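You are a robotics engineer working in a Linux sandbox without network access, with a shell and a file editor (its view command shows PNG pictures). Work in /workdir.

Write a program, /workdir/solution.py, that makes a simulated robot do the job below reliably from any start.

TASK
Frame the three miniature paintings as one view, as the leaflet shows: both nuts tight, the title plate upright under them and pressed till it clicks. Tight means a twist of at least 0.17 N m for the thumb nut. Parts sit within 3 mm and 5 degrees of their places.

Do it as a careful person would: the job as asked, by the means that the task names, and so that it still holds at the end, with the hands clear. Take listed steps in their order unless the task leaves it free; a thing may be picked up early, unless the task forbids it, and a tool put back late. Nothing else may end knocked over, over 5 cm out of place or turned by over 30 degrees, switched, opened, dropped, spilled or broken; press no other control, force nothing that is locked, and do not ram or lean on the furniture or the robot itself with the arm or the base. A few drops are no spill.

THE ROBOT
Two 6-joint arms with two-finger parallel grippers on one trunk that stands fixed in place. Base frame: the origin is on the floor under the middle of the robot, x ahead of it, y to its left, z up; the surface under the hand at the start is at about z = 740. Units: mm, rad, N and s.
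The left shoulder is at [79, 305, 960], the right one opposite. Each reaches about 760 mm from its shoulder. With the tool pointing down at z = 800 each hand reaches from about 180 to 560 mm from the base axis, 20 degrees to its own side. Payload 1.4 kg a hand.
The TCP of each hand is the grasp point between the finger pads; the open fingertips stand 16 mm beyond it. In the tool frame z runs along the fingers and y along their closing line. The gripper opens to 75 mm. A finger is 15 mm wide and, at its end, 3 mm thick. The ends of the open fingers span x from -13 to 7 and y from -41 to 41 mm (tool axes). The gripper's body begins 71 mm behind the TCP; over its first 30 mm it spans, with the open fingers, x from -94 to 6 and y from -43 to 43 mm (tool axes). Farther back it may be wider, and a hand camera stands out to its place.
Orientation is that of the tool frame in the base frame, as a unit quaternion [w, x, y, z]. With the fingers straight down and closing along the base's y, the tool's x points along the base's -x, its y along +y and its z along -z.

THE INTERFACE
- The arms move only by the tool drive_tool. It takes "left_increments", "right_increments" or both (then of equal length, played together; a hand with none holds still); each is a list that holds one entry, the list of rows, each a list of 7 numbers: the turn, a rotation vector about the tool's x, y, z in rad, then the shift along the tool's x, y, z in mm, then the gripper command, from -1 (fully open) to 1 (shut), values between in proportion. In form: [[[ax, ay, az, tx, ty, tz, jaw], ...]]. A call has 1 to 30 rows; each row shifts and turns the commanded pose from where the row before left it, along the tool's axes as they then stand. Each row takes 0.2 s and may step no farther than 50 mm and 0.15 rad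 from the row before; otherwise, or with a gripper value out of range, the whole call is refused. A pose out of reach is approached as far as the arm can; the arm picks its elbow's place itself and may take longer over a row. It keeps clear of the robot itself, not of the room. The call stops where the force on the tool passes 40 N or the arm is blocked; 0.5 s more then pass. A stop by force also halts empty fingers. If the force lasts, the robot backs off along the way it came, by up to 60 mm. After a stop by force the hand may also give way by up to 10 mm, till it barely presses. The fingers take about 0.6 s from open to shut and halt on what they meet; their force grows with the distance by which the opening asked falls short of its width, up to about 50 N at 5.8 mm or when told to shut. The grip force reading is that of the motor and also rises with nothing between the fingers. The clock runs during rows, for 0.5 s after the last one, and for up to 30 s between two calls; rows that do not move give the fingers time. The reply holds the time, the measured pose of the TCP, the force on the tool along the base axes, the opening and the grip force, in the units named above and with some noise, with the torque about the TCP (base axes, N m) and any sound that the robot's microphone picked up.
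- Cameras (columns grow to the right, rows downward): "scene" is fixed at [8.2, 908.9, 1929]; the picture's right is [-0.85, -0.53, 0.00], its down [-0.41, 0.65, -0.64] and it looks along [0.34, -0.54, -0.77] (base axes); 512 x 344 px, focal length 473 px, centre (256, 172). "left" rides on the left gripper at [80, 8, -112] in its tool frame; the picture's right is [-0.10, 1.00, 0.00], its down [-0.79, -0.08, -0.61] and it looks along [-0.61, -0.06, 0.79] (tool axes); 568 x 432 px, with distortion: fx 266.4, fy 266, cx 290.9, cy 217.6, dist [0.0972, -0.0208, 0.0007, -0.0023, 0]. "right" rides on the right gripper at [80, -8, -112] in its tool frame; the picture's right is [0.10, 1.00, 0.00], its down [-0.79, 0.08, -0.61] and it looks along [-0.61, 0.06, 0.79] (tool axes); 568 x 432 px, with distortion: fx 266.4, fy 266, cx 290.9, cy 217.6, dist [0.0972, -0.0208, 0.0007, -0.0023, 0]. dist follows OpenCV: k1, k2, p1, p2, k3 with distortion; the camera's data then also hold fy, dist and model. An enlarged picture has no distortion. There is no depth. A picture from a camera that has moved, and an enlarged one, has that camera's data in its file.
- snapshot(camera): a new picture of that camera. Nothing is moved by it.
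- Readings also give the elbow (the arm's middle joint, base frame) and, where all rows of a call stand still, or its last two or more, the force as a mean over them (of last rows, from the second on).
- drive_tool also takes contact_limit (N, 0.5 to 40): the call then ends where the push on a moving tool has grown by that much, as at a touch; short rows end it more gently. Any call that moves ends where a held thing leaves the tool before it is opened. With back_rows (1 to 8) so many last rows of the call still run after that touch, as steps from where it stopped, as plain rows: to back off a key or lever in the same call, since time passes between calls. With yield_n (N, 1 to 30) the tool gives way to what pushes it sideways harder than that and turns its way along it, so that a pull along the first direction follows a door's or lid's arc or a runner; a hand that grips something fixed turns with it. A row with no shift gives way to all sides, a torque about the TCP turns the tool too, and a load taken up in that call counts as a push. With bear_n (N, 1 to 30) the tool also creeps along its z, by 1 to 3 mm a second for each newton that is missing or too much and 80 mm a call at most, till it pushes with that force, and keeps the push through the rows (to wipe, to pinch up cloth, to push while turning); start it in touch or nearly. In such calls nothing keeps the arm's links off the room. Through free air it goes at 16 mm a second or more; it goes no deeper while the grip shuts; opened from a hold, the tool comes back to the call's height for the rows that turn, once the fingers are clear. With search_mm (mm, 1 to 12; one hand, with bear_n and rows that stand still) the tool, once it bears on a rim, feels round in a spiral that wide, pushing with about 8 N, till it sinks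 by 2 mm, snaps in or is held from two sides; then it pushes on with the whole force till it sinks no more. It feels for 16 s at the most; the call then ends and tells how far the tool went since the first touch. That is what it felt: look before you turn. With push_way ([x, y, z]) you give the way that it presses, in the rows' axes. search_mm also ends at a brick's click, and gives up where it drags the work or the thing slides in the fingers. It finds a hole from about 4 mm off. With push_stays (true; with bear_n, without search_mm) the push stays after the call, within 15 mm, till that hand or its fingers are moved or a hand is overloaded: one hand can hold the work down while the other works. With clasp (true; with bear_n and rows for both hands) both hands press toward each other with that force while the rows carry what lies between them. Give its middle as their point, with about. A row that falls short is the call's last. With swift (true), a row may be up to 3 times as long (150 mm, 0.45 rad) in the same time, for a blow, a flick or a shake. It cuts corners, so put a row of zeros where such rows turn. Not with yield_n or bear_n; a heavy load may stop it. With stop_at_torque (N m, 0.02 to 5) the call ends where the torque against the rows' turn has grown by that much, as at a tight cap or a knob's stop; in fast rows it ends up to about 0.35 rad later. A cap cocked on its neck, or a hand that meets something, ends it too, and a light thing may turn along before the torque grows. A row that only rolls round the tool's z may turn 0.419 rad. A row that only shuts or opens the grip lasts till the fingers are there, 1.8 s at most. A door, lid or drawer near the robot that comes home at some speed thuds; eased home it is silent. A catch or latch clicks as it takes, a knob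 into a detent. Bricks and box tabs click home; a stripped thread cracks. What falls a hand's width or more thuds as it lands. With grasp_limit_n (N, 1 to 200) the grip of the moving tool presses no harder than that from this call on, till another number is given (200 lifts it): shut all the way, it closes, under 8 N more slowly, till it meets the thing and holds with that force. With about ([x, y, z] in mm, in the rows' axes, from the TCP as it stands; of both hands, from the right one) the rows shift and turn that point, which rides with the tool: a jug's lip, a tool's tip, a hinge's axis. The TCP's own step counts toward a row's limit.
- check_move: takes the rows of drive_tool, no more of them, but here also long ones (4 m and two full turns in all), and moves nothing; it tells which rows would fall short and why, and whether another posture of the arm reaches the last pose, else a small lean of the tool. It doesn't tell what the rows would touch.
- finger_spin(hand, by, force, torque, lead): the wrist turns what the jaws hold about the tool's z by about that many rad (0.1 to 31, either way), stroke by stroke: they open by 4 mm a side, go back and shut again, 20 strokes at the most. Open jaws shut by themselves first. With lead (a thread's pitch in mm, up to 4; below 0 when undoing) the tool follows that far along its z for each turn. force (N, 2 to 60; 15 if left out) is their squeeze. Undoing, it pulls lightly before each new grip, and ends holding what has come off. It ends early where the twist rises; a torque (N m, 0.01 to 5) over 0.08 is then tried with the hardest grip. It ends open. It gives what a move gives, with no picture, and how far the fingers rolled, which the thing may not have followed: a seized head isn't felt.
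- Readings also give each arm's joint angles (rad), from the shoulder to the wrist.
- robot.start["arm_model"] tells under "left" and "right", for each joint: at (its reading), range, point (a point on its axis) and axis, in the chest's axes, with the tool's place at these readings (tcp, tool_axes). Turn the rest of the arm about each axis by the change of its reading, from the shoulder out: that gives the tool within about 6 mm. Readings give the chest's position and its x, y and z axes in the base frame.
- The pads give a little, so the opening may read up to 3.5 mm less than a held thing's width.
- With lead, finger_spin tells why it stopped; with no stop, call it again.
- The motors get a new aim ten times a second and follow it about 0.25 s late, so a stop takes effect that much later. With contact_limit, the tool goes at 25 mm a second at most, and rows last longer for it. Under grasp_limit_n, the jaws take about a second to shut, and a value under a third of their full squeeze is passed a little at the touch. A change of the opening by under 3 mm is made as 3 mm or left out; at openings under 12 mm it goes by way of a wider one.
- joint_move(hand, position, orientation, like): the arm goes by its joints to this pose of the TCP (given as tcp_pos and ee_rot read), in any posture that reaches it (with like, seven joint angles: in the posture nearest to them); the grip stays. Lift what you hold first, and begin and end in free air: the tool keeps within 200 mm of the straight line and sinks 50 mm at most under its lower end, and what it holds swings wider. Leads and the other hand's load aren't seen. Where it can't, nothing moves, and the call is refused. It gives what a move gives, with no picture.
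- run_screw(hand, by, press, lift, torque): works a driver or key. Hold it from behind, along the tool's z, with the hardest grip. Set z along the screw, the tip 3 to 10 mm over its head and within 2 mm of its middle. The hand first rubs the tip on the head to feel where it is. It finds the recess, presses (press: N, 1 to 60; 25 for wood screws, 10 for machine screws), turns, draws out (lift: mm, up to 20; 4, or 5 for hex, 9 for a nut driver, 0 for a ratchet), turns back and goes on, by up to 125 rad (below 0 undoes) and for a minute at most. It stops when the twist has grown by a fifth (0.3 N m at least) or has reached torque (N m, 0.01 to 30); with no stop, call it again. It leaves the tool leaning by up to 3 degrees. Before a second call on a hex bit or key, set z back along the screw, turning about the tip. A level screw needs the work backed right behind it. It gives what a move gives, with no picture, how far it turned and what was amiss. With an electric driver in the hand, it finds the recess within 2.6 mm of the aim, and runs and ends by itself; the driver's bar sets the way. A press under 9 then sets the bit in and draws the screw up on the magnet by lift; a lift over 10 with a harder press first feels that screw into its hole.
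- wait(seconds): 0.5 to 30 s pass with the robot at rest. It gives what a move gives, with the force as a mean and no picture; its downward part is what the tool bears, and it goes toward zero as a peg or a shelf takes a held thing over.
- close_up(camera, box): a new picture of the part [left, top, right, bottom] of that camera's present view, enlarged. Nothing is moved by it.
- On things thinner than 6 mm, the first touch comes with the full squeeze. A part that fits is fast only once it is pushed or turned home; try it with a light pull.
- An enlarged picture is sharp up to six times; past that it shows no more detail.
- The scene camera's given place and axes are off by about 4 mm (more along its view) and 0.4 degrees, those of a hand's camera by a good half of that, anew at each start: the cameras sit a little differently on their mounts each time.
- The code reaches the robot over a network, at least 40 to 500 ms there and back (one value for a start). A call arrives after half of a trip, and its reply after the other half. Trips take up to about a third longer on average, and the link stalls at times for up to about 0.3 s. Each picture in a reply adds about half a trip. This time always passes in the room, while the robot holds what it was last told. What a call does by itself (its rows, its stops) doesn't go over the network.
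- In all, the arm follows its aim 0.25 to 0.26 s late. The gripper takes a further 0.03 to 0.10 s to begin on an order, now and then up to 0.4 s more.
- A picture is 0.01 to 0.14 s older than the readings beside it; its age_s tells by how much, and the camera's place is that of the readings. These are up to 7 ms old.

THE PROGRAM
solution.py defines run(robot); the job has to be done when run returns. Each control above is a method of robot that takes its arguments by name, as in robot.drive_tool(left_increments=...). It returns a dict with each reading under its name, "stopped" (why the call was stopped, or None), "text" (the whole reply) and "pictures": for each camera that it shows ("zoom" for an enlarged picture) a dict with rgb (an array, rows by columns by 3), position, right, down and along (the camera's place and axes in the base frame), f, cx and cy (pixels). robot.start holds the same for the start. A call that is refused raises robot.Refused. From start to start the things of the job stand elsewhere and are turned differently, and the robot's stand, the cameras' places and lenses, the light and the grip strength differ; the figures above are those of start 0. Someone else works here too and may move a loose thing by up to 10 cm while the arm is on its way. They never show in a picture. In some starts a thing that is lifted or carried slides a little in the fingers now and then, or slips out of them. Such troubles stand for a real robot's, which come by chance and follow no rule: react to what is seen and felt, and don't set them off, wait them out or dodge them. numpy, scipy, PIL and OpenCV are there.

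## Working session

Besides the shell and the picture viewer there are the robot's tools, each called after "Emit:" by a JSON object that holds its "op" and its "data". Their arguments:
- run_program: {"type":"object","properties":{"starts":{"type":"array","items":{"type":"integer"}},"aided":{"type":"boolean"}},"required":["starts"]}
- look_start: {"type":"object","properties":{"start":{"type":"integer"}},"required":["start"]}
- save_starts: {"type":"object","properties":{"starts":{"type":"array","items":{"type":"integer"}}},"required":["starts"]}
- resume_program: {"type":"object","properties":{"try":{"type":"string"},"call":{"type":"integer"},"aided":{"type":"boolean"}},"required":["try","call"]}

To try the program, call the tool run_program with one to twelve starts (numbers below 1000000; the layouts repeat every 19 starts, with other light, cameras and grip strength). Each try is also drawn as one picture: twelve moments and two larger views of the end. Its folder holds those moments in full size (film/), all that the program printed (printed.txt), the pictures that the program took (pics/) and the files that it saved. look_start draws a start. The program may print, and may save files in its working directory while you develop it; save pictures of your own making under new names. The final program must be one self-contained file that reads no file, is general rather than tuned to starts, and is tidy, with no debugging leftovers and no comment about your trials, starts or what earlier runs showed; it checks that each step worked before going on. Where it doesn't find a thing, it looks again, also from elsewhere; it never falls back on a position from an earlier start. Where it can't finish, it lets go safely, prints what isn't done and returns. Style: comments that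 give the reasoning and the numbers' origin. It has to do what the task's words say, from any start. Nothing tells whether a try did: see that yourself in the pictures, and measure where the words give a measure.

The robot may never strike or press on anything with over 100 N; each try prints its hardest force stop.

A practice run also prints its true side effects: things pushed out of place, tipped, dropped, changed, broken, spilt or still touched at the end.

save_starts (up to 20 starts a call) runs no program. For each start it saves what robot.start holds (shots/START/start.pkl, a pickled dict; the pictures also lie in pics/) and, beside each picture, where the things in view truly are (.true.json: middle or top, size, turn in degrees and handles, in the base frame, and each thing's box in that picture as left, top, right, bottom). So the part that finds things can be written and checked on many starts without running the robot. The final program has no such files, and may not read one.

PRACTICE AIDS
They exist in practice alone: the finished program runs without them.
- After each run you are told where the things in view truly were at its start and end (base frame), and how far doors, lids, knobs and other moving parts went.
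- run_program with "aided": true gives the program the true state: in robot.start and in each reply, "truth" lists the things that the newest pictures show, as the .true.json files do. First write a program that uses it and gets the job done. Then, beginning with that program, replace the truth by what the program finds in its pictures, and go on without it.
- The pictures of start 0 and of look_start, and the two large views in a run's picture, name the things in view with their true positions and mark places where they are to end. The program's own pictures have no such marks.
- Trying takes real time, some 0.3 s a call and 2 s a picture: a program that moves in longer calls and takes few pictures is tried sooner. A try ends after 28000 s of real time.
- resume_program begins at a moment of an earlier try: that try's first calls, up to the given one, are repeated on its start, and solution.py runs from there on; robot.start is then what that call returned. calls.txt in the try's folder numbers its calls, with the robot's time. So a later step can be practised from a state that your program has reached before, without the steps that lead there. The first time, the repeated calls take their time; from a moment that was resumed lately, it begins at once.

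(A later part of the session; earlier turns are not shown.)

```bash
cd /workdir; cat src/g_things.py src/f_table.py src/d_shapes.py
```

```text
# ---------------------------------------------------------------------------------------------
# The parts, and how they are told apart and located in pictures.

HERE, HALF_TURN = np.eye(4), turn(2, np.pi)
ON_TABLE = [8, 8, 1.0, 0.006, 0.006, 0.15]  # how far off a thing seen in the map may be, along its six axes


# How a part is handled:
#   width, open   its width between the pads, and the opening to come down with
#   floor, bite   how high over its origin the fingertips end, and how far down its sides they must reach
#   spins         the number of ways round in which it can be taken
#   spots         places along its x, the best first, counted away from the camera; final_spots: for putting it in
#   cant          how far (degrees) the hand may tip across it to take it
#   roll          how far it may be tipped that way while it is put in, by the play of its guides
#   entry         how far over its seat it meets what guides it; guides: the x of the points that do
#   lays          the turns about its x (degrees) in which it can lie on the table; it is laid down in the first
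#   play          how far it may lie from its place once it is on its guides
#   across        the turn about z from its y to the closing line
Grip = namedtuple('Grip', 'width open floor bite spins spots final_spots cant roll entry guides lays play across',
                  defaults=((0,), 2.2, 0.0))
PAINTING_GRIP = Grip(50, 62, 4, 5, 2, (0, -12, 12, -22, 22), (0, -12, 12), 12, 12, BLOCK_TOP - SEAT, (-25, 25), play=3.0)
# A long rail is put on with one of its holes in the camera's view, which ends 85 mm from the pads.
LONG_GRIP = Grip(22, 34, 4, 7, 2, (0, -30, 30, -60, 60, -90, 90, -115, 115), (-70, -85, -105), 24, 12,
                 DOWEL_TOP - SEAT, (-STUD_X, STUD_X), (0, 90, 180))
SHORT_GRIP = Grip(22, 34, 4, 7, 2, (0, -18, 18, -34, 34, -52, 52), (0, -18, 18, -34), 24, 0,
                  STUD_TOP - SEAT, (-30, 30), (0, 90, 180))
NUT_GRIP = Grip(24, 40, 3.5, 4, 24, (0,), (0,), 0, 0, STUD_TOP - SEAT - RAIL_HEIGHT - THREAD, (0,), (0, 44, 90, 180))
# The plate is held so high that the fingertips are still over the rail when its pins are nearly in.
PLATE_GRIP = Grip(15, 27, 15.3, 1, 2, (0, -12, 12), (0, -8, 8), 0, 8, 6, (-17, 17))
# Off its rest it lies on its pins and one edge, and only its ends are free.
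END_GRIP = Grip(48, 60, 15.3, 1, 2, (0,), (0,), 0, 0, 6, (-17, 17), (48, 0, 90, 180), across=np.pi / 2)
PLATE_GRIPS = PLATE_GRIP, END_GRIP
SMALL = NUT_GRIP, *PLATE_GRIPS


class Thing:
    """colours and size: how it shows in the map. goal: its place in the frame, if it has one.
    alike: the turns about z that change nothing about it."""

    def __init__(self, name, shape, colours, size, grip=None, goal=None, alike=(0.0,)):
        self.name, self.shape, self.colours, self.size, self.grip, self.goal = name, shape, colours, size, grip, goal
        self.alike = turn(2, np.array(alike))
        self.pose, self.placed = None, False
        self.last_seen = np.zeros(3)  # where to look for it first once it is lost
        self.just_found = False  # nothing has happened since it was last searched for
        self.turned = None  # how far a nut has been screwed on
        self.misses = 0  # how many times in a row the fingers have shut without it
        self.failures = []  # the arms and tool poses with which it could not be taken or put in

    @property
    def slim(self):
        """A slim thing is turned over about its length, any other about the line between the pads."""
        return self.size[0] > 2 * self.size[1]

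    def grudge(self, arm, tools):
        """A cost on tool poses like those that have failed."""
        return sum(4 * np.exp(-(length(untwist(inv(T) @ tools) / ([50] * 3 + [0.4] * 3))) ** 2)
                   for failed, T in self.failures if failed is arm)


def all_things():
    """In the order in which they are looked for: small brass ones last, as others show brass, too."""
    both_ways, seat, top = (0, np.pi), shift(z=SEAT), shift(z=SEAT + RAIL_HEIGHT)
    sides = ('left', -STUD_X), ('right', STUD_X)
    things = [Thing(name, shape, ('rail', 'brass'), (302, 26), LONG_GRIP, seat @ shift(0, y), both_ways)
              for name, shape, y in (('plain rail', PLAIN_RAIL, DOWEL_Y), ('marked rail', MARKED_RAIL, -DOWEL_Y))]
    things += [Thing('plate', PLATE_ON_REST, ('wood', 'brass', 'card'), (70, 42), PLATE_GRIP, top @ shift(0, -DOWEL_Y, -16))]
    things += [Thing(colours[0] + ' painting', PAINTINGS[colours[0]], colours, (70, 50), PAINTING_GRIP, seat @ shift(x))
               for colours, x in ((('yellow', 'brass', 'wood', 'card'), -BLOCK_X), (('blue',), 0), (('green',), BLOCK_X))]
    things += [Thing(side + ' rail', SHORT_RAIL, ('rail',), (130, 24), SHORT_GRIP, seat @ shift(x) @ turn(2, np.pi / 2), both_ways)
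               for side, x in sides]
    things += [Thing(side + ' nut', NUT, ('brass',), (22, 22), NUT_GRIP, top @ shift(x))
               for side, x in sides]
    return {thing.name: thing for thing in things}


def best_views(views, shape, T, count):
    """The views that show the most of a shape's outline."""
    near = [v for v in views if v.shows(v.project(apply(T, shape.corners))).any()]
    return sorted(near, key=lambda v: -len(Outline(v, shape, T, (), 6).uv))[:count]


def colours_at(views, points):
    """Log-colours (rows, columns, 3) of upward faces at these points, and how well each was seen."""
    total, weight = np.zeros(points.shape), np.zeros(points.shape[:2]) + 1e-9
    for view in views:
        ray, uv = view.pose[:3, 3] - points, view.project(points)
        rgb = view.sample(uv)
        w = view.shows(uv) * (view.f * ray[..., 2] / length(ray) ** 2) ** 2 * np.where((rgb > view.white).any(-1), 0.1, 1)
        total, weight = total + w[..., None] * log_colour(rgb), weight + w
    return total / weight[..., None], weight


def patch_colour(views, T, xs, ys, z):
    colours, weight = colours_at(views, apply(T, np.stack(np.broadcast_arrays(xs, np.c_[ys], z), -1)))
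    return (colours * weight[..., None]).sum((0, 1)) / weight.sum() if weight.max() > 1e-6 else np.full(3, np.nan)


def label_contrast(views, T):
    """How much bluer than its brown a long rail is in the middle, where the marked one is white; NaN if unseen."""
    middle, beside = (patch_colour(views, T, xs, [-3, 0, 3], RAIL_HEIGHT) for xs in ([-6, -3, 0, 3, 6], [-45, -35, 35, 45]))
    return (middle - beside) @ [-1, 0, 1]


def sky_up(views, thing, T):
    """Above 0 if a painting's strip along its +y edge is the paler one, as each one's sky is."""
    top, bottom = (patch_colour(views, T, np.arange(-30, 31, 3), k * np.arange(15, 23), 16) for k in (1, -1))
    return np.nan_to_num((bottom - top) @ CHROMA @ unit(TINT[PAINT[thing.colours[0]]]))


def title_up(views, T):
    """Above 0 if the plate's lettering, which is less yellow than its brass, matches better upright."""
    cell = 0.2
    x, y = np.meshgrid(np.arange(-100, 101) * cell, np.arange(-25, 26) * cell)
    yellow = (colours_at(views, apply(T, np.stack([x, y, 0 * x + 20], -1)))[0] @ CHROMA[:, 1]).astype(np.float32)
    letters = np.zeros(x.shape, np.float32)
    for stroke in np.reshape(TITLE, (-1, 2, 2)):
        cv2.line(letters, *((stroke - (x[0, 0], y[0, 0])) / cell).round().astype(int).tolist(), -1, 5)
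    yellow, letters = (cv2.GaussianBlur(v, (0, 0), 1) - cv2.GaussianBlur(v, (0, 0), 10) for v in (yellow, letters))
    upright, inverted = (cv2.matchTemplate(v, letters[5:-5, 5:-5], cv2.TM_CCOEFF_NORMED).max() for v in (yellow, yellow[::-1, ::-1]))
    say('title %.2f %.2f' % (upright, inverted))  #dev
    return upright - inverted


def uprightness(views, thing, T):
    """Below 0 if a thing that has a top and a bottom looks turned by half a turn from T."""
    views = [view for view in views if unit((view.pose - T)[:3, 3]) @ T[:3, 2] > 0.3]
    if views and thing.grip is PAINTING_GRIP:
        return sky_up(views, thing, T)
    return title_up(views, T) if views and thing.grip in PLATE_GRIPS else 0


def find_leaflet(views):
    table = TableMap(views, (0, 200), (500, 220), 3)
    white = table.share('card') * ~table.covered(BOARD, np.eye(4), 8)
    # Its white lower margin lies close above the table; behind that, the map shows its front smeared out.
    for score, T in table.match(white, table.share('table'), (420, 24), np.arange(-44, 45, 2) * DEG, 1, back=0):
        if score > 0.5:
            return refine(views, LEAFLET, T @ shift(0, -10), [6, 6, 0.3, 0.003, 0.003, 0.02], reaches=(12, 6), gap=12).pose
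    return None


def locate(thing, views, table, others):
    """The fit of a thing on the table where the map shows one like it, apart from the other bodies."""
    taken = np.any([table.covered(shape, T, 5) for shape, T in others], axis=0)
    inside, ground = table.share(*thing.colours) * ~taken, np.maximum(table.bare, taken * table.seen)
    step = min(14.0 / thing.size[0], 0.13)
    offsets = planar(12, 1.5, np.linspace(-1.5, 1.5, 7) * step if thing.shape is not NUT else (0.0,))
    best = Fit(None)
    for score, T in table.match(inside, ground, thing.size, np.arange(0, 0.1 if thing.shape is NUT else np.pi, step), 3):
        seen = best_views(views, thing.shape, T, 3) if score > max(0.3, best.score) else []
        for T in [T, T @ HALF_TURN][:1 + (thing.shape is PAINTINGS['green'])] if seen else []:
            # Far from the board the views disagree by up to 10 mm, so each is fitted on its own.
            fits = [max((refine([view], thing.shape, T, ON_TABLE, start=start, reaches=(8, 5, 3))
                         for start in search(view, thing.shape, T, offsets, keep=2)), key=lambda f: f.support, default=Fit(T))
                    for view in seen]
            fit = max(fits, key=lambda f: f.support * f.score)
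            fit.score = np.sqrt(score * np.mean(sorted(f.score for f in fits)[-2:]))
            fit.parts = score, [f.score for f in fits]  #dev
            if fit.score > best.score and taken[table.covered(thing.shape, fit.pose)].mean() < 0.3:
                best = fit
    return best


def fit_near(view, shape, T, others, slack, spread=ON_TABLE, pivot=None):
    """The fit of a shape that is up to `slack` mm from T across the pivot's z."""
    shown = Outline(view, shape, T, others, 10).points
    if len(shown) < 5:
        return Fit(T)
    scale = view.f / length(apply(inv(view.pose) @ T, shown)).mean()  # pixels to the mm
    step = max(slack / 7, 2 / scale)
    angles = np.arange(-3, 4) * min(step / length(shown - shown.mean(0)).max(), spread[5] / 2) if shape is not NUT else (0.0,)
    middle = (T if pivot is None else pivot).copy()
    middle[:3, 3] = apply(T, shown.mean(0))
    starts = search(view, shape, T, planar(slack, step, angles), others, middle, 2, max(step * scale * 0.7, 2)) + [T]
    reaches = np.geomspace(max(2 * scale, 1.5 * step * scale, 6), 3, 4).round()
    return max((refine([view], shape, T, spread, others, pivot, start, reaches) for start in starts), key=lambda f: f.support)


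def likely_places(thing, views, others, around, reach):
    """Poses on the table at which these views show a thing's colours, apart from other bodies of the like."""
    paints = {solid.paint for solid in thing.shape.solids}
    paints |= {'brass', 'yellow'} if paints & {'brass', 'yellow'} else set()
    for view in views:
        view.hide([apply(inv(view.pose) @ T, solid.points) for shape, T in others for solid in shape.solids
                   if shape is LEAFLET or solid.paint in paints - {'hole', 'white', 'sky'}], 3)
    table = TableMap(views, around[:2], reach)
    inside = table.share(*thing.colours)
    angles = np.arange(0, 0.1 if thing.shape is NUT else np.pi, min(14.0 / thing.size[0], 0.13))
    found = table.match(inside, table.seen - inside, thing.size, angles, 5)
    # What falls, or is pushed aside, stays near.
    return sorted(((score * (1 + np.exp(-(length((T[:3, 3] - around)[:2]) / 150) ** 2)) / 2, T) for score, T in found if score > 0.2),
                  key=lambda v: -v[0])


def laid(shape, T, others, eye):
    """T moved along the line of sight from an eye until the shape rests on the table or on other bodies."""
    points = np.concatenate([shape.points, np.linspace(shape.edges[:, 0], shape.edges[:, 1], 13)[1:-1:2].reshape(-1, 3)])
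    points = points[::len(points) // 300 + 1]
    for _ in range(2):
        rises = np.arange(0, 60, 2.0) - apply(T, shape.points)[:, 2].min()
        clear = clearance(apply(shift(z=rises) @ T, points), 0, others, table=False) > -1
        T = slid(T, eye, apply(T, shape.centre), rises[clear.argmax()])
    return T


def guesses(thing, T, others, eye):
    """The ways in which a thing may lie that an eye sees at T: the pose, how far that may be off, and a weight
    that favours the plain ways. Near other bodies it may lie on them, or lean on them at any angle."""
    shape, random = thing.shape, np.random.default_rng(0)
    lays = [turn(2, spin) @ turn(0, lay * DEG) for lay in thing.grip.lays
            for spin in np.arange(0, 2 * np.pi - 0.01, np.pi if shape is not NUT else np.pi / 6 if lay % 180 else 7)]
    ways = [(R, (), [12, 12, 0.5, 0.006, 0.006, 0.4], 1.15) for R in lays]
    if clearance(apply(T, skin(shape))[None], 0, others, table=False)[0] < 25:
        spread = np.array([0.35, min(20 / thing.size[0], 0.35)])
        ways += [(R, others, [12, 12, 8, 0.02, 0.02, 0.4], 1.08) for R in lays]
        ways += [(twist([0, 0, 0, *random.normal(0, spread), 0]) @ lays[random.integers(len(lays) if k % 2 else 2)],
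                  others, [12, 12, 10, *spread, 0.4], 1.0) for k in range(40)]
    return [(laid(shape, shift(z=12) @ T @ R @ shift(*-shape.centre), under, eye), np.array(spread), weight)
            for R, under, spread, weight in ways]


def how_it_lies(thing, views, T, eye, others):
    """The fit, in some close views, of a thing that an eye saw at T and that may lie anyhow."""
    shape, ways, best, best_worth = thing.shape, guesses(thing, T, others, eye), Fit(None), 0

    def fitted(view, pose, slack, spread):
        return fit_near(view, shape, pose, others, slack, spread, shift(*apply(pose, shape.centre) - T[:3, 3]) @ T)

    for first in views:
        tries = [(fitted(first, pose, 20, spread), spread, weight) for pose, spread, weight in ways]
        for fit, spread, weight in sorted(tries, key=lambda v: -v[0].support * v[0].score * v[2])[:5]:
            # The views' places disagree by some mm, but all must show the thing turned alike.
            fits = [fit if view is first else fitted(view, fit.pose, 10, np.minimum(spread, [8] * 3 + [0.06] * 3)) for view in views]
            worth = weight * sum(np.sqrt(f.support * f.score) for f in fits)
            note_try(thing, fits, worth, weight)  #dev
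            if worth > best_worth:
                # Each view tells the place across its line of sight far better than along it.
                centres = np.array([apply(f.pose, shape.centre) for f in fits])
                trust = [np.eye(3) - 0.86 * np.outer(*[unit(c - v.pose[:3, 3])] * 2) for c, v in zip(centres, views)]
                off = centres - apply(fit.pose, shape.centre)
                off = np.linalg.solve(sum(trust) + np.diag([0, 0, (3 / spread[2]) ** 2]), np.einsum('nij,nj->i', trust, off))
                pose = shift(*off) @ fit.pose
                if sum(uprightness([v], thing, f.pose) for v, f in zip(views, fits)) < 0:
                    pose = pose @ HALF_TURN
                best, best_worth = Fit(pose, np.mean([f.score for f in fits])), worth
                best.fits = fits  #dev
    return best
# ---------------------------------------------------------------------------------------------
# A map of the table's colours, from any number of views, in which things are looked for.

# Each colour's log-chroma less the table's in the same picture: middle (u, v) and spread (u, v).
COLOURS = dict(table=(0, 0, 0.04, 0.09), card=(0.16, 0, 0.035, 0.08), wood=(0.18, 0.21, 0.035, 0.08),
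               rail=(0.27, 0.23, 0.045, 0.13), brass=(0.11, 0.5, 0.05, 0.14), yellow=(-0.03, 0.9, 0.08, 0.28),
               blue=(-0.03, -0.6, 0.08, 0.22), green=(-0.34, 0.1, 0.11, 0.11))
COLOUR = {name: i for i, name in enumerate(COLOURS)}
TABLE_CHROMA = np.array([-0.16, 0.03])  # before a camera's colour cast, which adds up to 0.1


def table_chroma(view):
    """The table's colour in a view: the commonest one near to what is expected."""
    all_over, chroma = shear(view.image[::4, ::4][view.free[::4, ::4] > 0]), TABLE_CHROMA
    for spread in (0.06, 0.12), (0.04, 0.08), (0.03, 0.06):
        weight = np.exp(-0.5 * (((all_over - chroma) / spread) ** 2).sum(1))
        chroma = (weight @ all_over + 30 * chroma) / (weight.sum() + 30)
    return chroma.astype(np.float32)


def colour_shares(view, rgb):
    """How much each of these colours from a view belongs to each entry of COLOURS."""
    table = np.array(list(COLOURS.values()), np.float32)
    off = (((shear(rgb) - table_chroma(view))[..., None, :] - table[:, :2]) / table[:, 2:]) ** 2
    share = np.exp(-0.5 * off.sum(-1))
    share[(rgb > view.white).all(-1)] = np.eye(len(COLOURS))[COLOUR['card']]  # glare has no colour cast
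    return share / (share.sum(-1, keepdims=True) + 0.01)


class TableMap:
    CELL = 2.5

    def __init__(self, views, middle=(0, 50), reach=(800, 470), height=12.0):
        self.origin = np.subtract(middle, reach)
        x, y = np.meshgrid(*(o + np.arange(0, 2 * r, self.CELL) for o, r in zip(self.origin, reach)))
        self.places = np.stack([x, y, 0 * x + height], -1)
        self.weight, shares = np.zeros(x.shape, np.float32), np.zeros(x.shape + (len(COLOURS),), np.float32)
        for view in views:
            ray = self.places - view.pose[:3, 3]
            steep = -ray[..., 2] / length(ray)
            uv = view.project(self.places)
            seen = view.shows(uv) & (steep > 0.3) & (unit(ray) @ view.pose[:3, 2] > 0.5)
            # Steep and near views count most: in slanting ones a thing's height smears it.
            weight, rgb = (steep ** 3 * np.minimum(view.f / length(ray), 1.2))[seen] ** 2, view.sample(uv)[seen]
            weight *= np.where((rgb > view.white).sum(-1) > 1, 0.15, 1)  # glare may be less from elsewhere
            shares[seen] += weight[:, None] * colour_shares(view, rgb)
            self.weight[seen] += weight
        self.seen = (self.weight > 0).astype(np.float32)
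        self.shares = shares / (self.weight[..., None] + 1e-12)

    def share(self, *names):
        return sum(self.shares[..., COLOUR[n]] for n in names)

    @property
    def bare(self):
        """The share of the bare table, which in glare looks like card."""
        return self.share('table') + 0.5 * self.share('card')

    def covered(self, shape, T, margin=0.0):
        local = apply(inv(T), self.places)[..., :2]
        return ((local > shape.low[:2] - margin) & (local < shape.high[:2] + margin)).all(-1)

    def match(self, inside, ground, size, angles, keep=2, back=np.inf):
        """Scores and poses of rectangles that are `inside` within and have `ground` around them,
        up to `back` along their own y."""
        wide = (int(min(size) / self.CELL) + 24,) * 2
        rows, columns = np.nonzero((cv2.blur(inside, (3, 3)) > 0.4) & (cv2.blur(ground, wide) > 0.15))
        if not len(rows):
            return []
        crop = np.s_[max(rows.min() - 20, 0):rows.max() + 20, max(columns.min() - 20, 0):columns.max() + 20]
        half = int((np.hypot(*size) / 2 + 24) / self.CELL)
        x, y = np.meshgrid(*[np.arange(-half, half + 1) * self.CELL] * 2)
        best, best_angle = np.zeros(inside[crop].shape, np.float32), np.zeros(inside[crop].shape)

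        def mean(values, mask):
            # What has not been seen counts as a third of a miss.
            kernel = (mask / mask.sum()).astype(np.float32)
            total, seen = (cv2.filter2D(v[crop], -1, kernel, borderType=cv2.BORDER_CONSTANT) for v in (values, self.seen))
            return total / (seen + (1 - seen) / 3)

        for angle in angles:
            c, s = np.cos(angle), np.sin(angle)
            out = np.maximum(abs(c * x + s * y) - size[0] / 2, abs(c * y - s * x) - size[1] / 2)
            around = (out > 8) & (out < 20) & (c * y - s * x < back)
            score = mean(inside, out < 0) * np.minimum(mean(ground, around) / 0.9, 1.05)
            best_angle[score > best] = angle
            best = np.maximum(best, score)
        found, places = [], self.places[crop]
        for _ in range(keep):
            k = np.unravel_index(best.argmax(), best.shape)
            found.append((best[k], shift(*places[k][:2]) @ turn(2, best_angle[k])))
            local = abs(apply(inv(found[-1][1]), places)[..., :2])
            best[(local < np.array(size) * [0.8, 0.9]).all(-1)] = 0
        return found
# ---------------------------------------------------------------------------------------------
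# The things, as measured in close pictures. Each has its origin in the middle of its underside.

# The board's x runs from the left painting to the right one, its y from the title to the sky.
BOARD_TOP, SEAT = 14.0, 14.8  # the board's edge, and the level at which parts lie on it
STUD_X, STUD_TOP, DOWEL_Y, DOWEL_TOP = 140.0, 47.6, 54.0, 37.0
BLOCK_X, BLOCK_TOP = 76.0, 22.3


def board_shape():
    solids = [box(0, 0, (341.7, 169.9), 0, 5.7, 'wood', 0.5), box(0, 0, (302, 130), 5.7, BOARD_TOP, 'card')]
    solids += [box(k * BLOCK_X, 0, (49.2, 29.2), BOARD_TOP, BLOCK_TOP, 'wood', 1.5) for k in (-1, 0, 1)]
    for i in (-1, 1):
        solids.append(peg(i * STUD_X, 0, (5.4, 5.4, 3.4), (BOARD_TOP, STUD_TOP - 2, STUD_TOP), 'brass'))
        for j in (-1, 1):
            solids += [peg(i * STUD_X, j * DOWEL_Y, (7.6, 7.6, 5.4), (BOARD_TOP, DOWEL_TOP - 2.5, DOWEL_TOP), 'wood'),
                       box(i * 159.3, j * 58.2, (15.6, 46), 5.7, 12.3, 'wood', 0.5),
                       box(i * 136.3, j * 73.3, (30, 15.6), 5.7, 12.3, 'wood', 0.5),
                       peg(i * 159, j * 73, 6, (12.3, 12.8), 'steel')]
    return Shape(solids, [block((-171, -85, 0), (171, 85, BOARD_TOP))] +
                 [block(s.points.min(0), s.points.max(0)) for s in solids if s.points[:, 2].max() > BOARD_TOP])


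BOARD = board_shape()

RAIL_WIDTH, RAIL_HEIGHT, LAP = 22.0, 20.0, 10.0


def hole(x, width, z):
    return peg(x, 0, width, (z - 0.5, z + 0.05), 'hole')


def long_rail(marked):
    solids = [box(0, 0, (302, RAIL_WIDTH), 0, LAP, 'rail'), box(0, 0, (258, RAIL_WIDTH), LAP, RAIL_HEIGHT, 'rail')]
    solids += [hole(i * STUD_X, 9, LAP) for i in (-1, 1)]
    if marked:
        solids += [box(0, 0, (24, 15), 19.5, RAIL_HEIGHT + 0.1, 'white')] + [hole(x, 5, RAIL_HEIGHT) for x in (-17, 17)]
    return Shape(solids)


PLAIN_RAIL, MARKED_RAIL = long_rail(False), long_rail(True)
SHORT_RAIL = Shape([box(0, 0, (130, RAIL_WIDTH), LAP, RAIL_HEIGHT, 'rail'), box(0, 0, (86, RAIL_WIDTH), 0, LAP, 'rail'),
                    hole(0, 6.8, RAIL_HEIGHT)] + [hole(j * DOWEL_Y, 9, RAIL_HEIGHT) for j in (-1, 1)])
# The green painting's sky has the table's hue, so only brightness marks its edges.
PAINTINGS = {paint: Shape([box(0, 0, (70, 50), 0, 16, paint)] + [box(0, 18, (70, 14), 15.9, 16.05, 'sky')] * (paint == 'green'))
             for paint in ('yellow', 'blue', 'green')}
NUT = Shape([peg(0, 0, (21.7, 23, 23, 21.8), (4, 4.4, 12.2, 13.95), 'brass', 24), peg(0, 0, 21.8, (13, 14), 'mirror', 24),
             peg(0, 0, 14, (0, 4), 'brass', 24), hole(0, 6.7, 14)])
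THREAD, PITCH = 6.0, 1.0  # a nut drops onto its stud until it is this far from the rail
# The plate shares its rest's frame, so that its pins end 10 mm over its origin.
REST = Shape([box(0, 0, (70, 40), 0, 4.3, 'wood', 0.5), box(0, 0, (54, 10.8), 4.3, 16, 'wood', 0.5)])
PLATE = Shape([box(0, 0, (47.9, 14.8), 16, 20, 'brass')] + [peg(x, 0, 4, (10, 16), 'brass') for x in (-17, 17)])
PLATE_ON_REST = Shape(REST.solids + PLATE.solids[:1])
# The thick strokes of the plate's lettering, THE BAY: x and y of both ends.
TITLE = [(-15.2, -2.5, -15.2, 2.5), (-17, 2.5, -13.4, 2.5), (-11, -2.5, -11, 2.5), (-7.2, -2.5, -7.2, 2.5),
         (-4.5, -2.5, -4.5, 2.5), (2.8, -2.5, 2.8, 2.5), (5.6, 2, 6, -2), (10, 2.2, 12, -2.5),
         (13.3, 2.5, 15, -0.3), (15, -0.3, 15, -2.5)]
# The leaflet stands like a tent; its origin is in the middle of its front foot.
LEAFLET = Shape([Solid([(i * 211.5, y, z) for i in (-1, 1) for y, z in ((0, 0), (0, 2), (149, 262), (200, 0))], 'card')],
                [(turn(0, -30 * DEG) @ shift(0, 85, 151), np.array([215, 88, 154]))])
# The shelf that carries the arms, in the base frame, with the room around it that the robot keeps free.
SHELF = Shape([box(-22, 0, (420, 900), 822, 925, 'steel')] + [box(59, y, (130, 130), 905, 1010, 'steel') for y in (-305, 305)])

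# A finger's sections from its tip back, in the tool's frame: z, x from, x to, y from, y to
# (y from the pad's face outward).
FINGER = [(16, -4.7, 7.2, 0, 2.85), (-6, -29.9, 7, 1.75, 6.9), (-45, -66.1, 7, 4.6, 33.2), (-64, -92, 7, 4.6, 33.2)]


def finger_hulls(opening):
    """Three hulls for each finger, the two tips first."""
    return [np.array([(x, side * (opening / 2 + y), z) for z, back, front, inner, outer in FINGER[k:k + 2]
                      for x in (back, front) for y in (inner, outer)])
            for k in range(len(FINGER) - 1) for side in (-1, 1)]


PAD = shift(1, 0, 10)  # the middle of the pads' ends, which do the gripping
GRIPPER_BODY = np.array(list(itertools.product((-94, 7), (-66, 66), (-59, -112))), float)
```

```bash
cd /workdir; cat src/c_vision.py src/a_math.py
```

```text
# ---------------------------------------------------------------------------------------------
# Seeing. A thing is a union of convex solids. Its pose is found by laying the edges that it
# should show over the picture and sliding them onto the colour steps that are there.

# Typical colours in even light. Only the direction of a step between two of them is used, in
# log-chroma, which a camera's colour cast and exposure leave alone. None: colour not foreseeable.
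PAINTS = dict(table=(112, 160, 135), wood=(228, 197, 145), card=(208, 205, 197), rail=(130, 80, 60),
              brass=(160, 130, 35), steel=(170, 175, 185), white=(235, 235, 235), yellow=(245, 210, 60),
              blue=(50, 110, 210), green=(50, 160, 65), sky=None, hole=None, mirror=None, finger=None)
PAINT = {name: i for i, name in enumerate(PAINTS)}
CHROMA = unit(np.array([[1, -1, 0], [0.5, 0.5, -1]])).T


def log_colour(rgb):
    return np.log(np.asarray(rgb, np.float32) + 20)  # the offset keeps the grain of dark pixels small


def shear(rgb):
    """Log-chroma (u, v). v runs from blue to yellow; u from green to red, sheared so that sun and shade share it."""
    return log_colour(rgb) @ (CHROMA @ [[1, 0], [-0.3, 1]]).astype(np.float32)


TINT = np.array([log_colour(c) @ CHROMA if c else (np.nan, np.nan) for c in PAINTS.values()])
WARM = [PAINT[name] for name in ('wood', 'card', 'rail')]  # these never look as green as the table


class Solid:
    """The convex hull of some points. Each edge is kept with the normals of its two faces."""

    def __init__(self, points, paint):
        points = np.array(points, float)
        hull = ConvexHull(points)
        self.paint, self.volume = paint, hull.volume
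        self.points = points[hull.vertices]
        self.planes = hull.equations[np.unique(hull.equations.round(4) + 0.0, axis=0, return_index=True)[1]]
        self.middle = (points.min(0) + points.max(0)) / 2
        self.radius = length(points - self.middle).max()
        found = []
        for i, (corners, beside) in enumerate(zip(hull.simplices, hull.neighbors)):
            for k in range(3):
                a, b = hull.equations[i, :3], hull.equations[beside[k], :3]
                if beside[k] > i and a @ b < 0.9999:
                    found.append([points[corners[k - 1]], points[corners[k - 2]], a, b])
        self.edges = np.array(found).reshape(-1, 4, 3)


def box(x, y, size, low, high, paint, bevel=0.0):
    levels = (low, 0), (high - bevel, 0), (high, bevel)
    return Solid([(x + i * (size[0] / 2 - b), y + j * (size[1] / 2 - b), z)
                  for z, b in levels for i in (-1, 1) for j in (-1, 1)], paint)


def peg(x, y, widths, levels, paint, sides=16):
    """A round solid that has these widths, or this one, at these heights."""
    radii = np.broadcast_to(widths, len(levels)) / (1 + np.cos(np.pi / sides))  # the polygon's mean radius is the circle's
    return Solid([(x + r * np.cos(a), y + r * np.sin(a), z)
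                  for r, z in zip(radii, levels) for a in np.arange(sides) * 2 * np.pi / sides], paint)


def block(low, high):
    """A box to keep clear of: its pose and half its size."""
    return shift(*np.add(low, high) / 2), np.subtract(high, low) / 2


class Shape:
    def __init__(self, solids, blocks=None):
        self.solids = solids
        self.blocks = blocks or [block(s.points.min(0), s.points.max(0)) for s in solids if np.ptp(s.points[:, 2]) > 2]
        self.edges = np.concatenate([s.edges for s in solids])
        self.points = np.concatenate([s.points for s in solids])
        self.centre = np.average([s.middle for s in solids], 0, [s.volume for s in solids])
        self.low, self.high = self.points.min(0), self.points.max(0)
        self.corners = np.array(list(itertools.product(*zip(self.low, self.high))))


def cast(rays, bodies):
    """Distance, paint, normal and body number of what unit rays from the origin hit first.
    Behind all bodies lies the table."""
    n = len(rays)
    distance, paint = np.full(n, 1e6), np.full(n, PAINT['table'])
    normal, body = np.zeros((n, 3)), np.full(n, -1)
    for number, (shape, T) in enumerate(bodies):
        origin, ways = inv(T)[:3, 3], rays @ T[:3, :3]
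        for solid in shape.solids:
            to = solid.middle - origin
            i = np.flatnonzero(to @ to - (ways @ to) ** 2 < solid.radius ** 2)
            if not len(i):
                continue
            rate = ways[i] @ solid.planes[:, :3].T + 1e-12
            t = -(solid.planes[:, :3] @ origin + solid.planes[:, 3]) / rate
            entries = np.where(rate < 0, t, -1e9)
            face, entry = entries.argmax(1), entries.max(1)
            hit = (entry < np.where(rate > 0, t, 1e9).min(1)) & (entry > 0) & (entry < distance[i])
            i = i[hit]
            distance[i], paint[i], body[i] = entry[hit], PAINT[solid.paint], number
            normal[i] = solid.planes[face[hit], :3] @ T[:3, :3].T
    return distance, paint, normal, body


class View:
    """A picture, the pose of its camera, and a mask of what the gripper hides."""

    def __init__(self, picture, arm=None):
        self.picture, self.arm = picture, arm
        rgb = np.asarray(picture['rgb'])
        self.height, self.width = rgb.shape[:2]
        self.f = picture['f']
        self.image = cv2.GaussianBlur(rgb.astype(np.float32), (0, 0), 0.7)
        self.free = np.ones(rgb.shape[:2], np.float32)
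        # In the sun, colours burn out channel by channel, at a level that differs between pictures.
        self.white = np.maximum(np.percentile(self.image[::3, ::3], 99.7, axis=(0, 1)), 205) - 10
        self.burnt = cv2.dilate((self.image > self.white).any(-1).astype(np.float32), np.ones((5, 5)))
        u, _, v = np.linalg.svd(np.array([picture[k] for k in ('right', 'down', 'along')], float).T)
        self.pose = shift(*picture['position'])
        self.pose[:3, :3] = u @ v

    def pixels(self, points):
        """Where points given in the camera's frame lie in the picture."""
        p, z = self.picture, np.maximum(points[..., 2], 1.0)
        x, y = points[..., 0] / z, points[..., 1] / z
        if p.get('dist') is not None:
            k1, k2, p1, p2, k3 = p['dist']
            r = np.minimum(x * x + y * y, 2.5)  # the lens model folds back beyond the picture's corners
            g = 1 + r * (k1 + r * (k2 + r * k3))
            x, y = x * g + 2 * p1 * x * y + p2 * (r + 2 * x * x), y * g + p1 * (r + 2 * y * y) + 2 * p2 * x * y
        return np.stack([p['cx'] + p['f'] * x, p['cy'] + p.get('fy', p['f']) * y], -1) - 0.5

    def project(self, points):
        return self.pixels(apply(inv(self.pose), points))

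    def sample(self, uv, image=None):
        """Values at a table (rows, columns, 2) of pixel places; 0 outside the picture."""
        uv = np.clip(uv, -9, 9999).astype(np.float32)
        return cv2.remap(self.image if image is None else image, uv[..., 0], uv[..., 1], cv2.INTER_LINEAR)

    def shows(self, uv):
        if not uv.size:
            return np.zeros(uv.shape[:-1], bool)
        return self.sample(np.atleast_3d(uv.T).T if uv.ndim < 3 else uv, self.free).reshape(uv.shape[:-1]) > 0.99

    def hide(self, hulls, margin):
        """Masks convex hulls given in the camera's frame, with a margin in pixels."""
        mask = np.zeros(self.free.shape, np.uint8)
        for points in hulls:
            points = (points[:, None] + points).reshape(-1, 3) / 2  # midpoints follow the lens's bend
            uv = np.clip(self.pixels(points[points[:, 2] > 15]), -9000, 9000)
            if len(uv):
                cv2.fillConvexPoly(mask, cv2.convexHull(uv.astype(np.int32)), 1)
        self.free[cv2.distanceTransform(1 - mask, cv2.DIST_L2, 3) <= margin] = 0


class Outline:
    """Points, some `gap` pixels apart, on the edges that a shape shows among other bodies."""

    def __init__(self, view, shape, T, others, gap):
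        bodies = [(s, inv(view.pose) @ M) for s, M in [(shape, T), *others]]
        M = bodies[0][1]
        a, b = apply(M, shape.edges[:, 0]), apply(M, shape.edges[:, 1])
        n1, n2 = shape.edges[:, 2] @ M[:3, :3].T, shape.edges[:, 3] @ M[:3, :3].T
        seen1, seen2 = (a * n1).sum(1) < 0, (a * n2).sum(1) < 0
        keep = (seen1 ^ seen2) | (seen1 & seen2 & ((n1 * n2).sum(1) < 0.5))  # silhouettes and sharp creases
        a, b = a[keep], b[keep]
        nearest = np.maximum(np.minimum(a[:, 2], b[:, 2]), 90)
        counts = np.clip(np.ceil(2 * length(b - a) * view.f / nearest / gap), 1, 600).astype(int)
        edge = np.repeat(np.arange(len(a)), counts)
        step = (b - a)[edge] / counts[edge, None]
        X = a[edge] + step * (np.arange(len(edge)) - (np.cumsum(counts) - counts)[edge] + 0.5)[:, None]
        uv, along = view.pixels(X), view.pixels(X + step / 2) - view.pixels(X - step / 2)
        run = np.cumsum(np.minimum(length(along) / gap * np.where(counts[edge] > 2, 1, 1.5), 1))
        keep = (np.diff(np.floor(run), prepend=0) > 0) & (X[:, 2] > 20)
        keep[keep] = view.shows(uv[keep])
        X, uv, along, step = X[keep], uv[keep], unit(along[keep]), step[keep]
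        across = np.stack([-along[:, 1], along[:, 0]], 1)

        # Two rays, just either side of each point, tell if it is in sight and what meets there.
        ray, far, spread = unit(X), length(X), 1.2 / view.f
        side = unit(np.cross(ray, step))
        side *= spread * np.sign(((view.pixels(X + side) - uv) * across).sum(1))[:, None]
        (da, db), (pa, pb), (na, nb), (ba, bb) = (
            np.split(v, 2) for v in cast(unit(np.concatenate([ray + side, ray - side])), bodies))
        slack = 6 * spread * far + 0.3
        own = ((ba == 0) & (abs(da - far) < slack)) | ((bb == 0) & (abs(db - far) < slack))
        marked = (pa != pb) | ((na * nb).sum(1) < 0.6) | (abs(da - db) > 2 * slack + 2)
        horizon = ((pa == PAINT['sky']) | (pb == PAINT['sky'])) & (ba == bb) & ((na * nb).sum(1) > 0.6)  # not straight
        keep = own & marked & ~horizon & (np.minimum(da, db) > far - slack)
        self.view, self.gap = view, gap
        self.points, self.uv, self.across = apply(inv(M), X[keep]), uv[keep], across[keep]
        # The steps in colour that are due: as they are, and with one side or the other burnt out to white.
        (ta, wa), (tb, wb) = ((TINT[p], TINT[p] * (p == PAINT['rail'])[:, None]) for p in (pa[keep], pb[keep]))
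        tints = np.nan_to_num([ta - tb, wa - tb, ta - wb]) * (pa != pb)[keep, None]
        self.tints = (unit(tints) * (length(tints) > 0.12)[..., None]).astype(np.float32)
        on_table = (pa == PAINT['table']) | (pb == PAINT['table'])
        self.warm_side = (on_table * (1 * np.isin(pa, WARM) - np.isin(pb, WARM)))[keep]
        self.weight = np.where(pa == pb, 0.4, 1.0)[keep]  # mere shading is the weaker witness
        if keep.any():  # and glare on both sides of an edge is next to none
            sides = view.sample(self.uv[:, None] + self.across[:, None] * np.c_[[-2.5, 2.5]])
            self.weight[((sides > view.white).sum(-1) > 1).all(1)] *= 0.2

    def response(self, a, b, burnt, which=slice(None)):
        """How much the step from colours b to colours a (points, tries, 3) is the one foreseen."""
        step = log_colour(a) - log_colour(b)
        light, colour = step.mean(-1), step @ CHROMA.astype(np.float32)
        plain, a_white, b_white = self.tints[:, which, None]
        tints = np.stack(np.broadcast_arrays(plain, np.where(light[..., None] > 0, a_white, b_white)))
        along = (colour * tints).sum(-1)
        # A step in brightness alone, as at a shadow's edge, counts little where a colour step is due.
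        r = np.where(tints.any(-1), np.maximum(along + np.minimum(0.35 * abs(light), 0.03 + abs(along)), 0),
                     0.6 * np.hypot(light, length(colour)))
        return np.maximum(r[0], r[1] * burnt)

    def steps(self, reach):
        """Offsets and strengths (0..1) of the five best colour steps across each point."""
        offsets = np.arange(-reach - 1, reach + 2.0)
        line = self.uv[:, None] + offsets[:, None] * self.across[:, None]
        aside = self.across[:, None, ::-1] * [1, -1] * self.gap / 3
        colours = sum(self.view.sample(line + k * aside) for k in (-1, 0, 1)) / 3
        free = self.view.shows(line)
        burnt = self.view.sample(line[:, 1:-1], self.view.burnt)
        r = self.response(colours[:, 2:], colours[:, :-2], burnt) * (free[:, 2:] & free[:, :-2])
        before, here, after = r[:, :-2], r[:, 1:-1], r[:, 2:]
        strength = np.where((here >= before) & (here > after), here, 0)
        if self.view.arm.table_green is not None:  # a shadow's edge or a plank's joint has the table on both sides
            warmth = np.clip((shear(colours)[..., 0] - self.view.arm.table_green) / 0.06, 0.1, 1)
            side = self.warm_side[:, None]
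            strength *= np.where(side > 0, warmth[:, 4:], np.where(side < 0, warmth[:, :-4], 1))
        strength = np.maximum(strength - 0.7 * np.median(r, axis=1, keepdims=True), 0)  # less the grain
        place = offsets[2:-2] + 0.5 * (before - after) / np.minimum(before - 2 * here + after, -1e-9)
        best = np.argsort(-strength, 1)[:, :5]
        place, s = np.take_along_axis(place, best, 1), np.take_along_axis(strength, best, 1)
        return place, s * s / (s * s + 0.05 ** 2) * np.sqrt(np.minimum(s / 0.3, 1))

    def jacobian(self, T, pivot):
        """Pixels that each point moves across its edge for a twist of the pivot frame."""
        small = np.array([1e-2] * 3 + [1e-4] * 3)
        moved = inv(self.view.pose) @ pivot @ twist(np.vstack([np.zeros(6), np.diag(small)])) @ inv(pivot) @ T
        uv = self.view.pixels(apply(moved, self.points))
        return ((uv[1:] - uv[0]) * self.across).sum(-1).T / small


class Fit:
    """pose; score, the share of the foreseen edges that are there; support, their number;
    info, the information that they give on a twist of the pivot frame."""

    def __init__(self, pose, score=0.0, support=0.0, info=None, outlines=(), hits=None):
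        self.pose, self.score, self.support, self.info = pose, score, support, info
        self.outlines, self.hits = outlines, hits


def refine(views, shape, T, spread, others=(), pivot=None, start=None, reaches=(12, 6, 3), gap=6):
    """The pose near T that fits best. spread: how far it may be off along the pivot's six axes."""
    pivot = T if pivot is None else pivot
    prior = np.diag(np.asarray(spread, float) ** -2)
    pose = T if start is None else start
    for reach in reaches:
        outlines = [o for o in (Outline(v, shape, pose, others, gap) for v in views) if len(o.uv)]
        if not outlines:
            return Fit(pose)
        so_far = untwist(inv(pivot) @ pose @ inv(T) @ pivot)
        frame = pivot @ twist(so_far)
        J = np.concatenate([o.jacobian(pose, frame) for o in outlines])
        weight = np.concatenate([o.weight for o in outlines])
        place, strength = (np.concatenate(v) for v in zip(*[o.steps(reach + 3) for o in outlines]))
        d = np.zeros(6)
        # Each point is drawn to the steps near it; "near" narrows as the fit settles.
        for near in np.geomspace(reach / 2, max(reach / 6, 0.6), 6):
            off = place - (J @ d)[:, None]
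            pull = strength * np.exp(-0.5 * (off / near) ** 2)
            total = pull.sum(1)
            weighted = J.T * (weight * total / (total + 0.08) / (2 * near) ** 2)
            info = weighted @ J
            d += np.linalg.solve(info + prior, weighted @ ((pull * off).sum(1) / (total + 1e-9)) - prior @ (so_far + d))
        pose = frame @ twist(d) @ inv(frame) @ pose
    hits = (strength * np.exp(-0.5 * (place - (J @ d)[:, None]) ** 2)).max(1)
    return Fit(pose, weight @ hits / weight.sum(), weight @ hits, info, outlines, hits)


def search(view, shape, T, offsets, others=(), pivot=None, keep=3, blur=2.0):
    """The few best, and clearly different, of the poses T moved by twists of the pivot."""
    pivot = T if pivot is None else pivot
    outline = Outline(view, shape, T, others, 10)
    if len(outline.uv) < 5:
        return []
    some = np.linspace(0, len(outline.uv) - 1, min(140, len(outline.uv))).astype(int)
    image = cv2.GaussianBlur(view.image, (0, 0), 0.7 * blur)
    poses = pivot @ twist(offsets) @ inv(pivot) @ T
    across, scores, marks = outline.across[some, None] * blur, [], []
    for batch in np.array_split(poses, len(poses) // 2000 + 1):
        uv = view.pixels(apply(inv(view.pose) @ batch, outline.points[some])).swapaxes(0, 1)
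        a, b = uv + across, uv - across
        r = outline.response(view.sample(a, image), view.sample(b, image), view.sample(uv, view.burnt), some)
        r *= view.shows(a) & view.shows(b)
        scores.append(outline.weight[some] @ (r / (r + 0.1)))
        marks.append(uv[::len(uv) // 8 + 1])
    scores, marks, best = np.concatenate(scores), np.concatenate(marks, 1), []
    while len(best) < keep and scores.max() > 0:
        k = scores.argmax()
        best.append(poses[k])
        scores[length(marks - marks[:, k:k + 1]).mean(0) < 3 * blur] = 0
    return best


def planar(reach, step, angles=(0.0,)):
    """Twists that cover a square of the xy plane, each with the given turns about z."""
    side = np.arange(-reach, reach + 1e-6, step)
    x, y, angle = grid(side, side, angles)
    return np.stack([x, y, 0 * x, 0 * x, 0 * x, angle], -1)
import itertools
import re
from collections import namedtuple

import cv2
import numpy as np
from scipy.spatial import ConvexHull
from scipy.spatial.transform import Rotation

# Units are mm, rad, N and s. Poses are 4x4 matrices; most helpers take stacks of them too.

DEG = np.pi / 180
GOLDEN_ANGLE = 137.5 * DEG  # its multiples never bunch up
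UP = np.array([0.0, 0.0, 1.0])
DOWN = np.diag([-1.0, 1.0, -1.0, 1.0])  # the tool pointing down and closing along y


def shift(x=0.0, y=0.0, z=0.0):
    x, y, z = np.broadcast_arrays(x, y, z)
    T = np.tile(np.eye(4), x.shape + (1, 1))
    T[..., 0, 3], T[..., 1, 3], T[..., 2, 3] = x, y, z
    return T


def turn(axis, angle):
    """Rotation about axis 0 (x), 1 (y) or 2 (z)."""
    angle = np.asarray(angle, float)
    T = np.tile(np.eye(4), angle.shape + (1, 1))
    i, j = (axis + 1) % 3, (axis + 2) % 3
    T[..., i, i] = T[..., j, j] = np.cos(angle)
    T[..., j, i] = np.sin(angle)
    T[..., i, j] = -np.sin(angle)
    return T


def inv(T):
    out = np.array(T, float)
    out[..., :3, :3] = np.swapaxes(T[..., :3, :3], -1, -2)
    out[..., :3, 3] = -np.einsum('...ji,...j->...i', T[..., :3, :3], T[..., :3, 3])
    return out


def apply(T, points):
    """Points (n, 3) moved by a pose, or by each of a stack of poses; or one point (3,)."""
    points = np.asarray(points, float)
    if points.ndim == 1:
        return T[..., :3, :3] @ points + T[..., :3, 3]
    return points @ np.swapaxes(T[..., :3, :3], -1, -2) + T[..., None, :3, 3]


def twist(d):
    """The pose of six numbers: a shift and a rotation vector."""
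    d = np.asarray(d, float)
    T = shift(d[..., 0], d[..., 1], d[..., 2])
    T[..., :3, :3] = Rotation.from_rotvec(d[..., 3:]).as_matrix()
    return T


def untwist(T):
    return np.concatenate([T[..., :3, 3], Rotation.from_matrix(T[..., :3, :3]).as_rotvec()], -1)


def length(v):
    return np.linalg.norm(v, axis=-1)


def unit(v):
    return v / (length(v)[..., None] + 1e-12)


def wrap(angle):
    return (angle + np.pi) % (2 * np.pi) - np.pi


def heading(T):
    return np.arctan2(T[..., 1, 0], T[..., 0, 0])


def tilt(T):
    return np.arccos(np.clip(T[..., 2, 2], -1, 1))


def levelled(T):
    """A pose that is nearly flat on the table, laid quite flat on it."""
    return shift(z=-T[2, 3]) @ level_frame(T) if abs(T[2, 3]) < 4 and tilt(T) < 0.06 else T


def level_frame(T):
    return shift(*T[:3, 3]) @ turn(2, heading(T))


def way_up(tool):
    """The steepest direction along the pads of a tool."""
    return unit(UP - tool[:3, 1] * tool[2, 1])


def slid(T, eye, point, rise):
    """T moved along the line of sight from an eye through a point, till it is higher by so much."""
    return shift(*(point - eye) * rise / (point - eye)[2]) @ T


def grid(*axes):
    """All combinations of the axes' values, as one flat array for each axis."""
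    return [a.ravel() for a in np.meshgrid(*axes, indexing='ij')]
```

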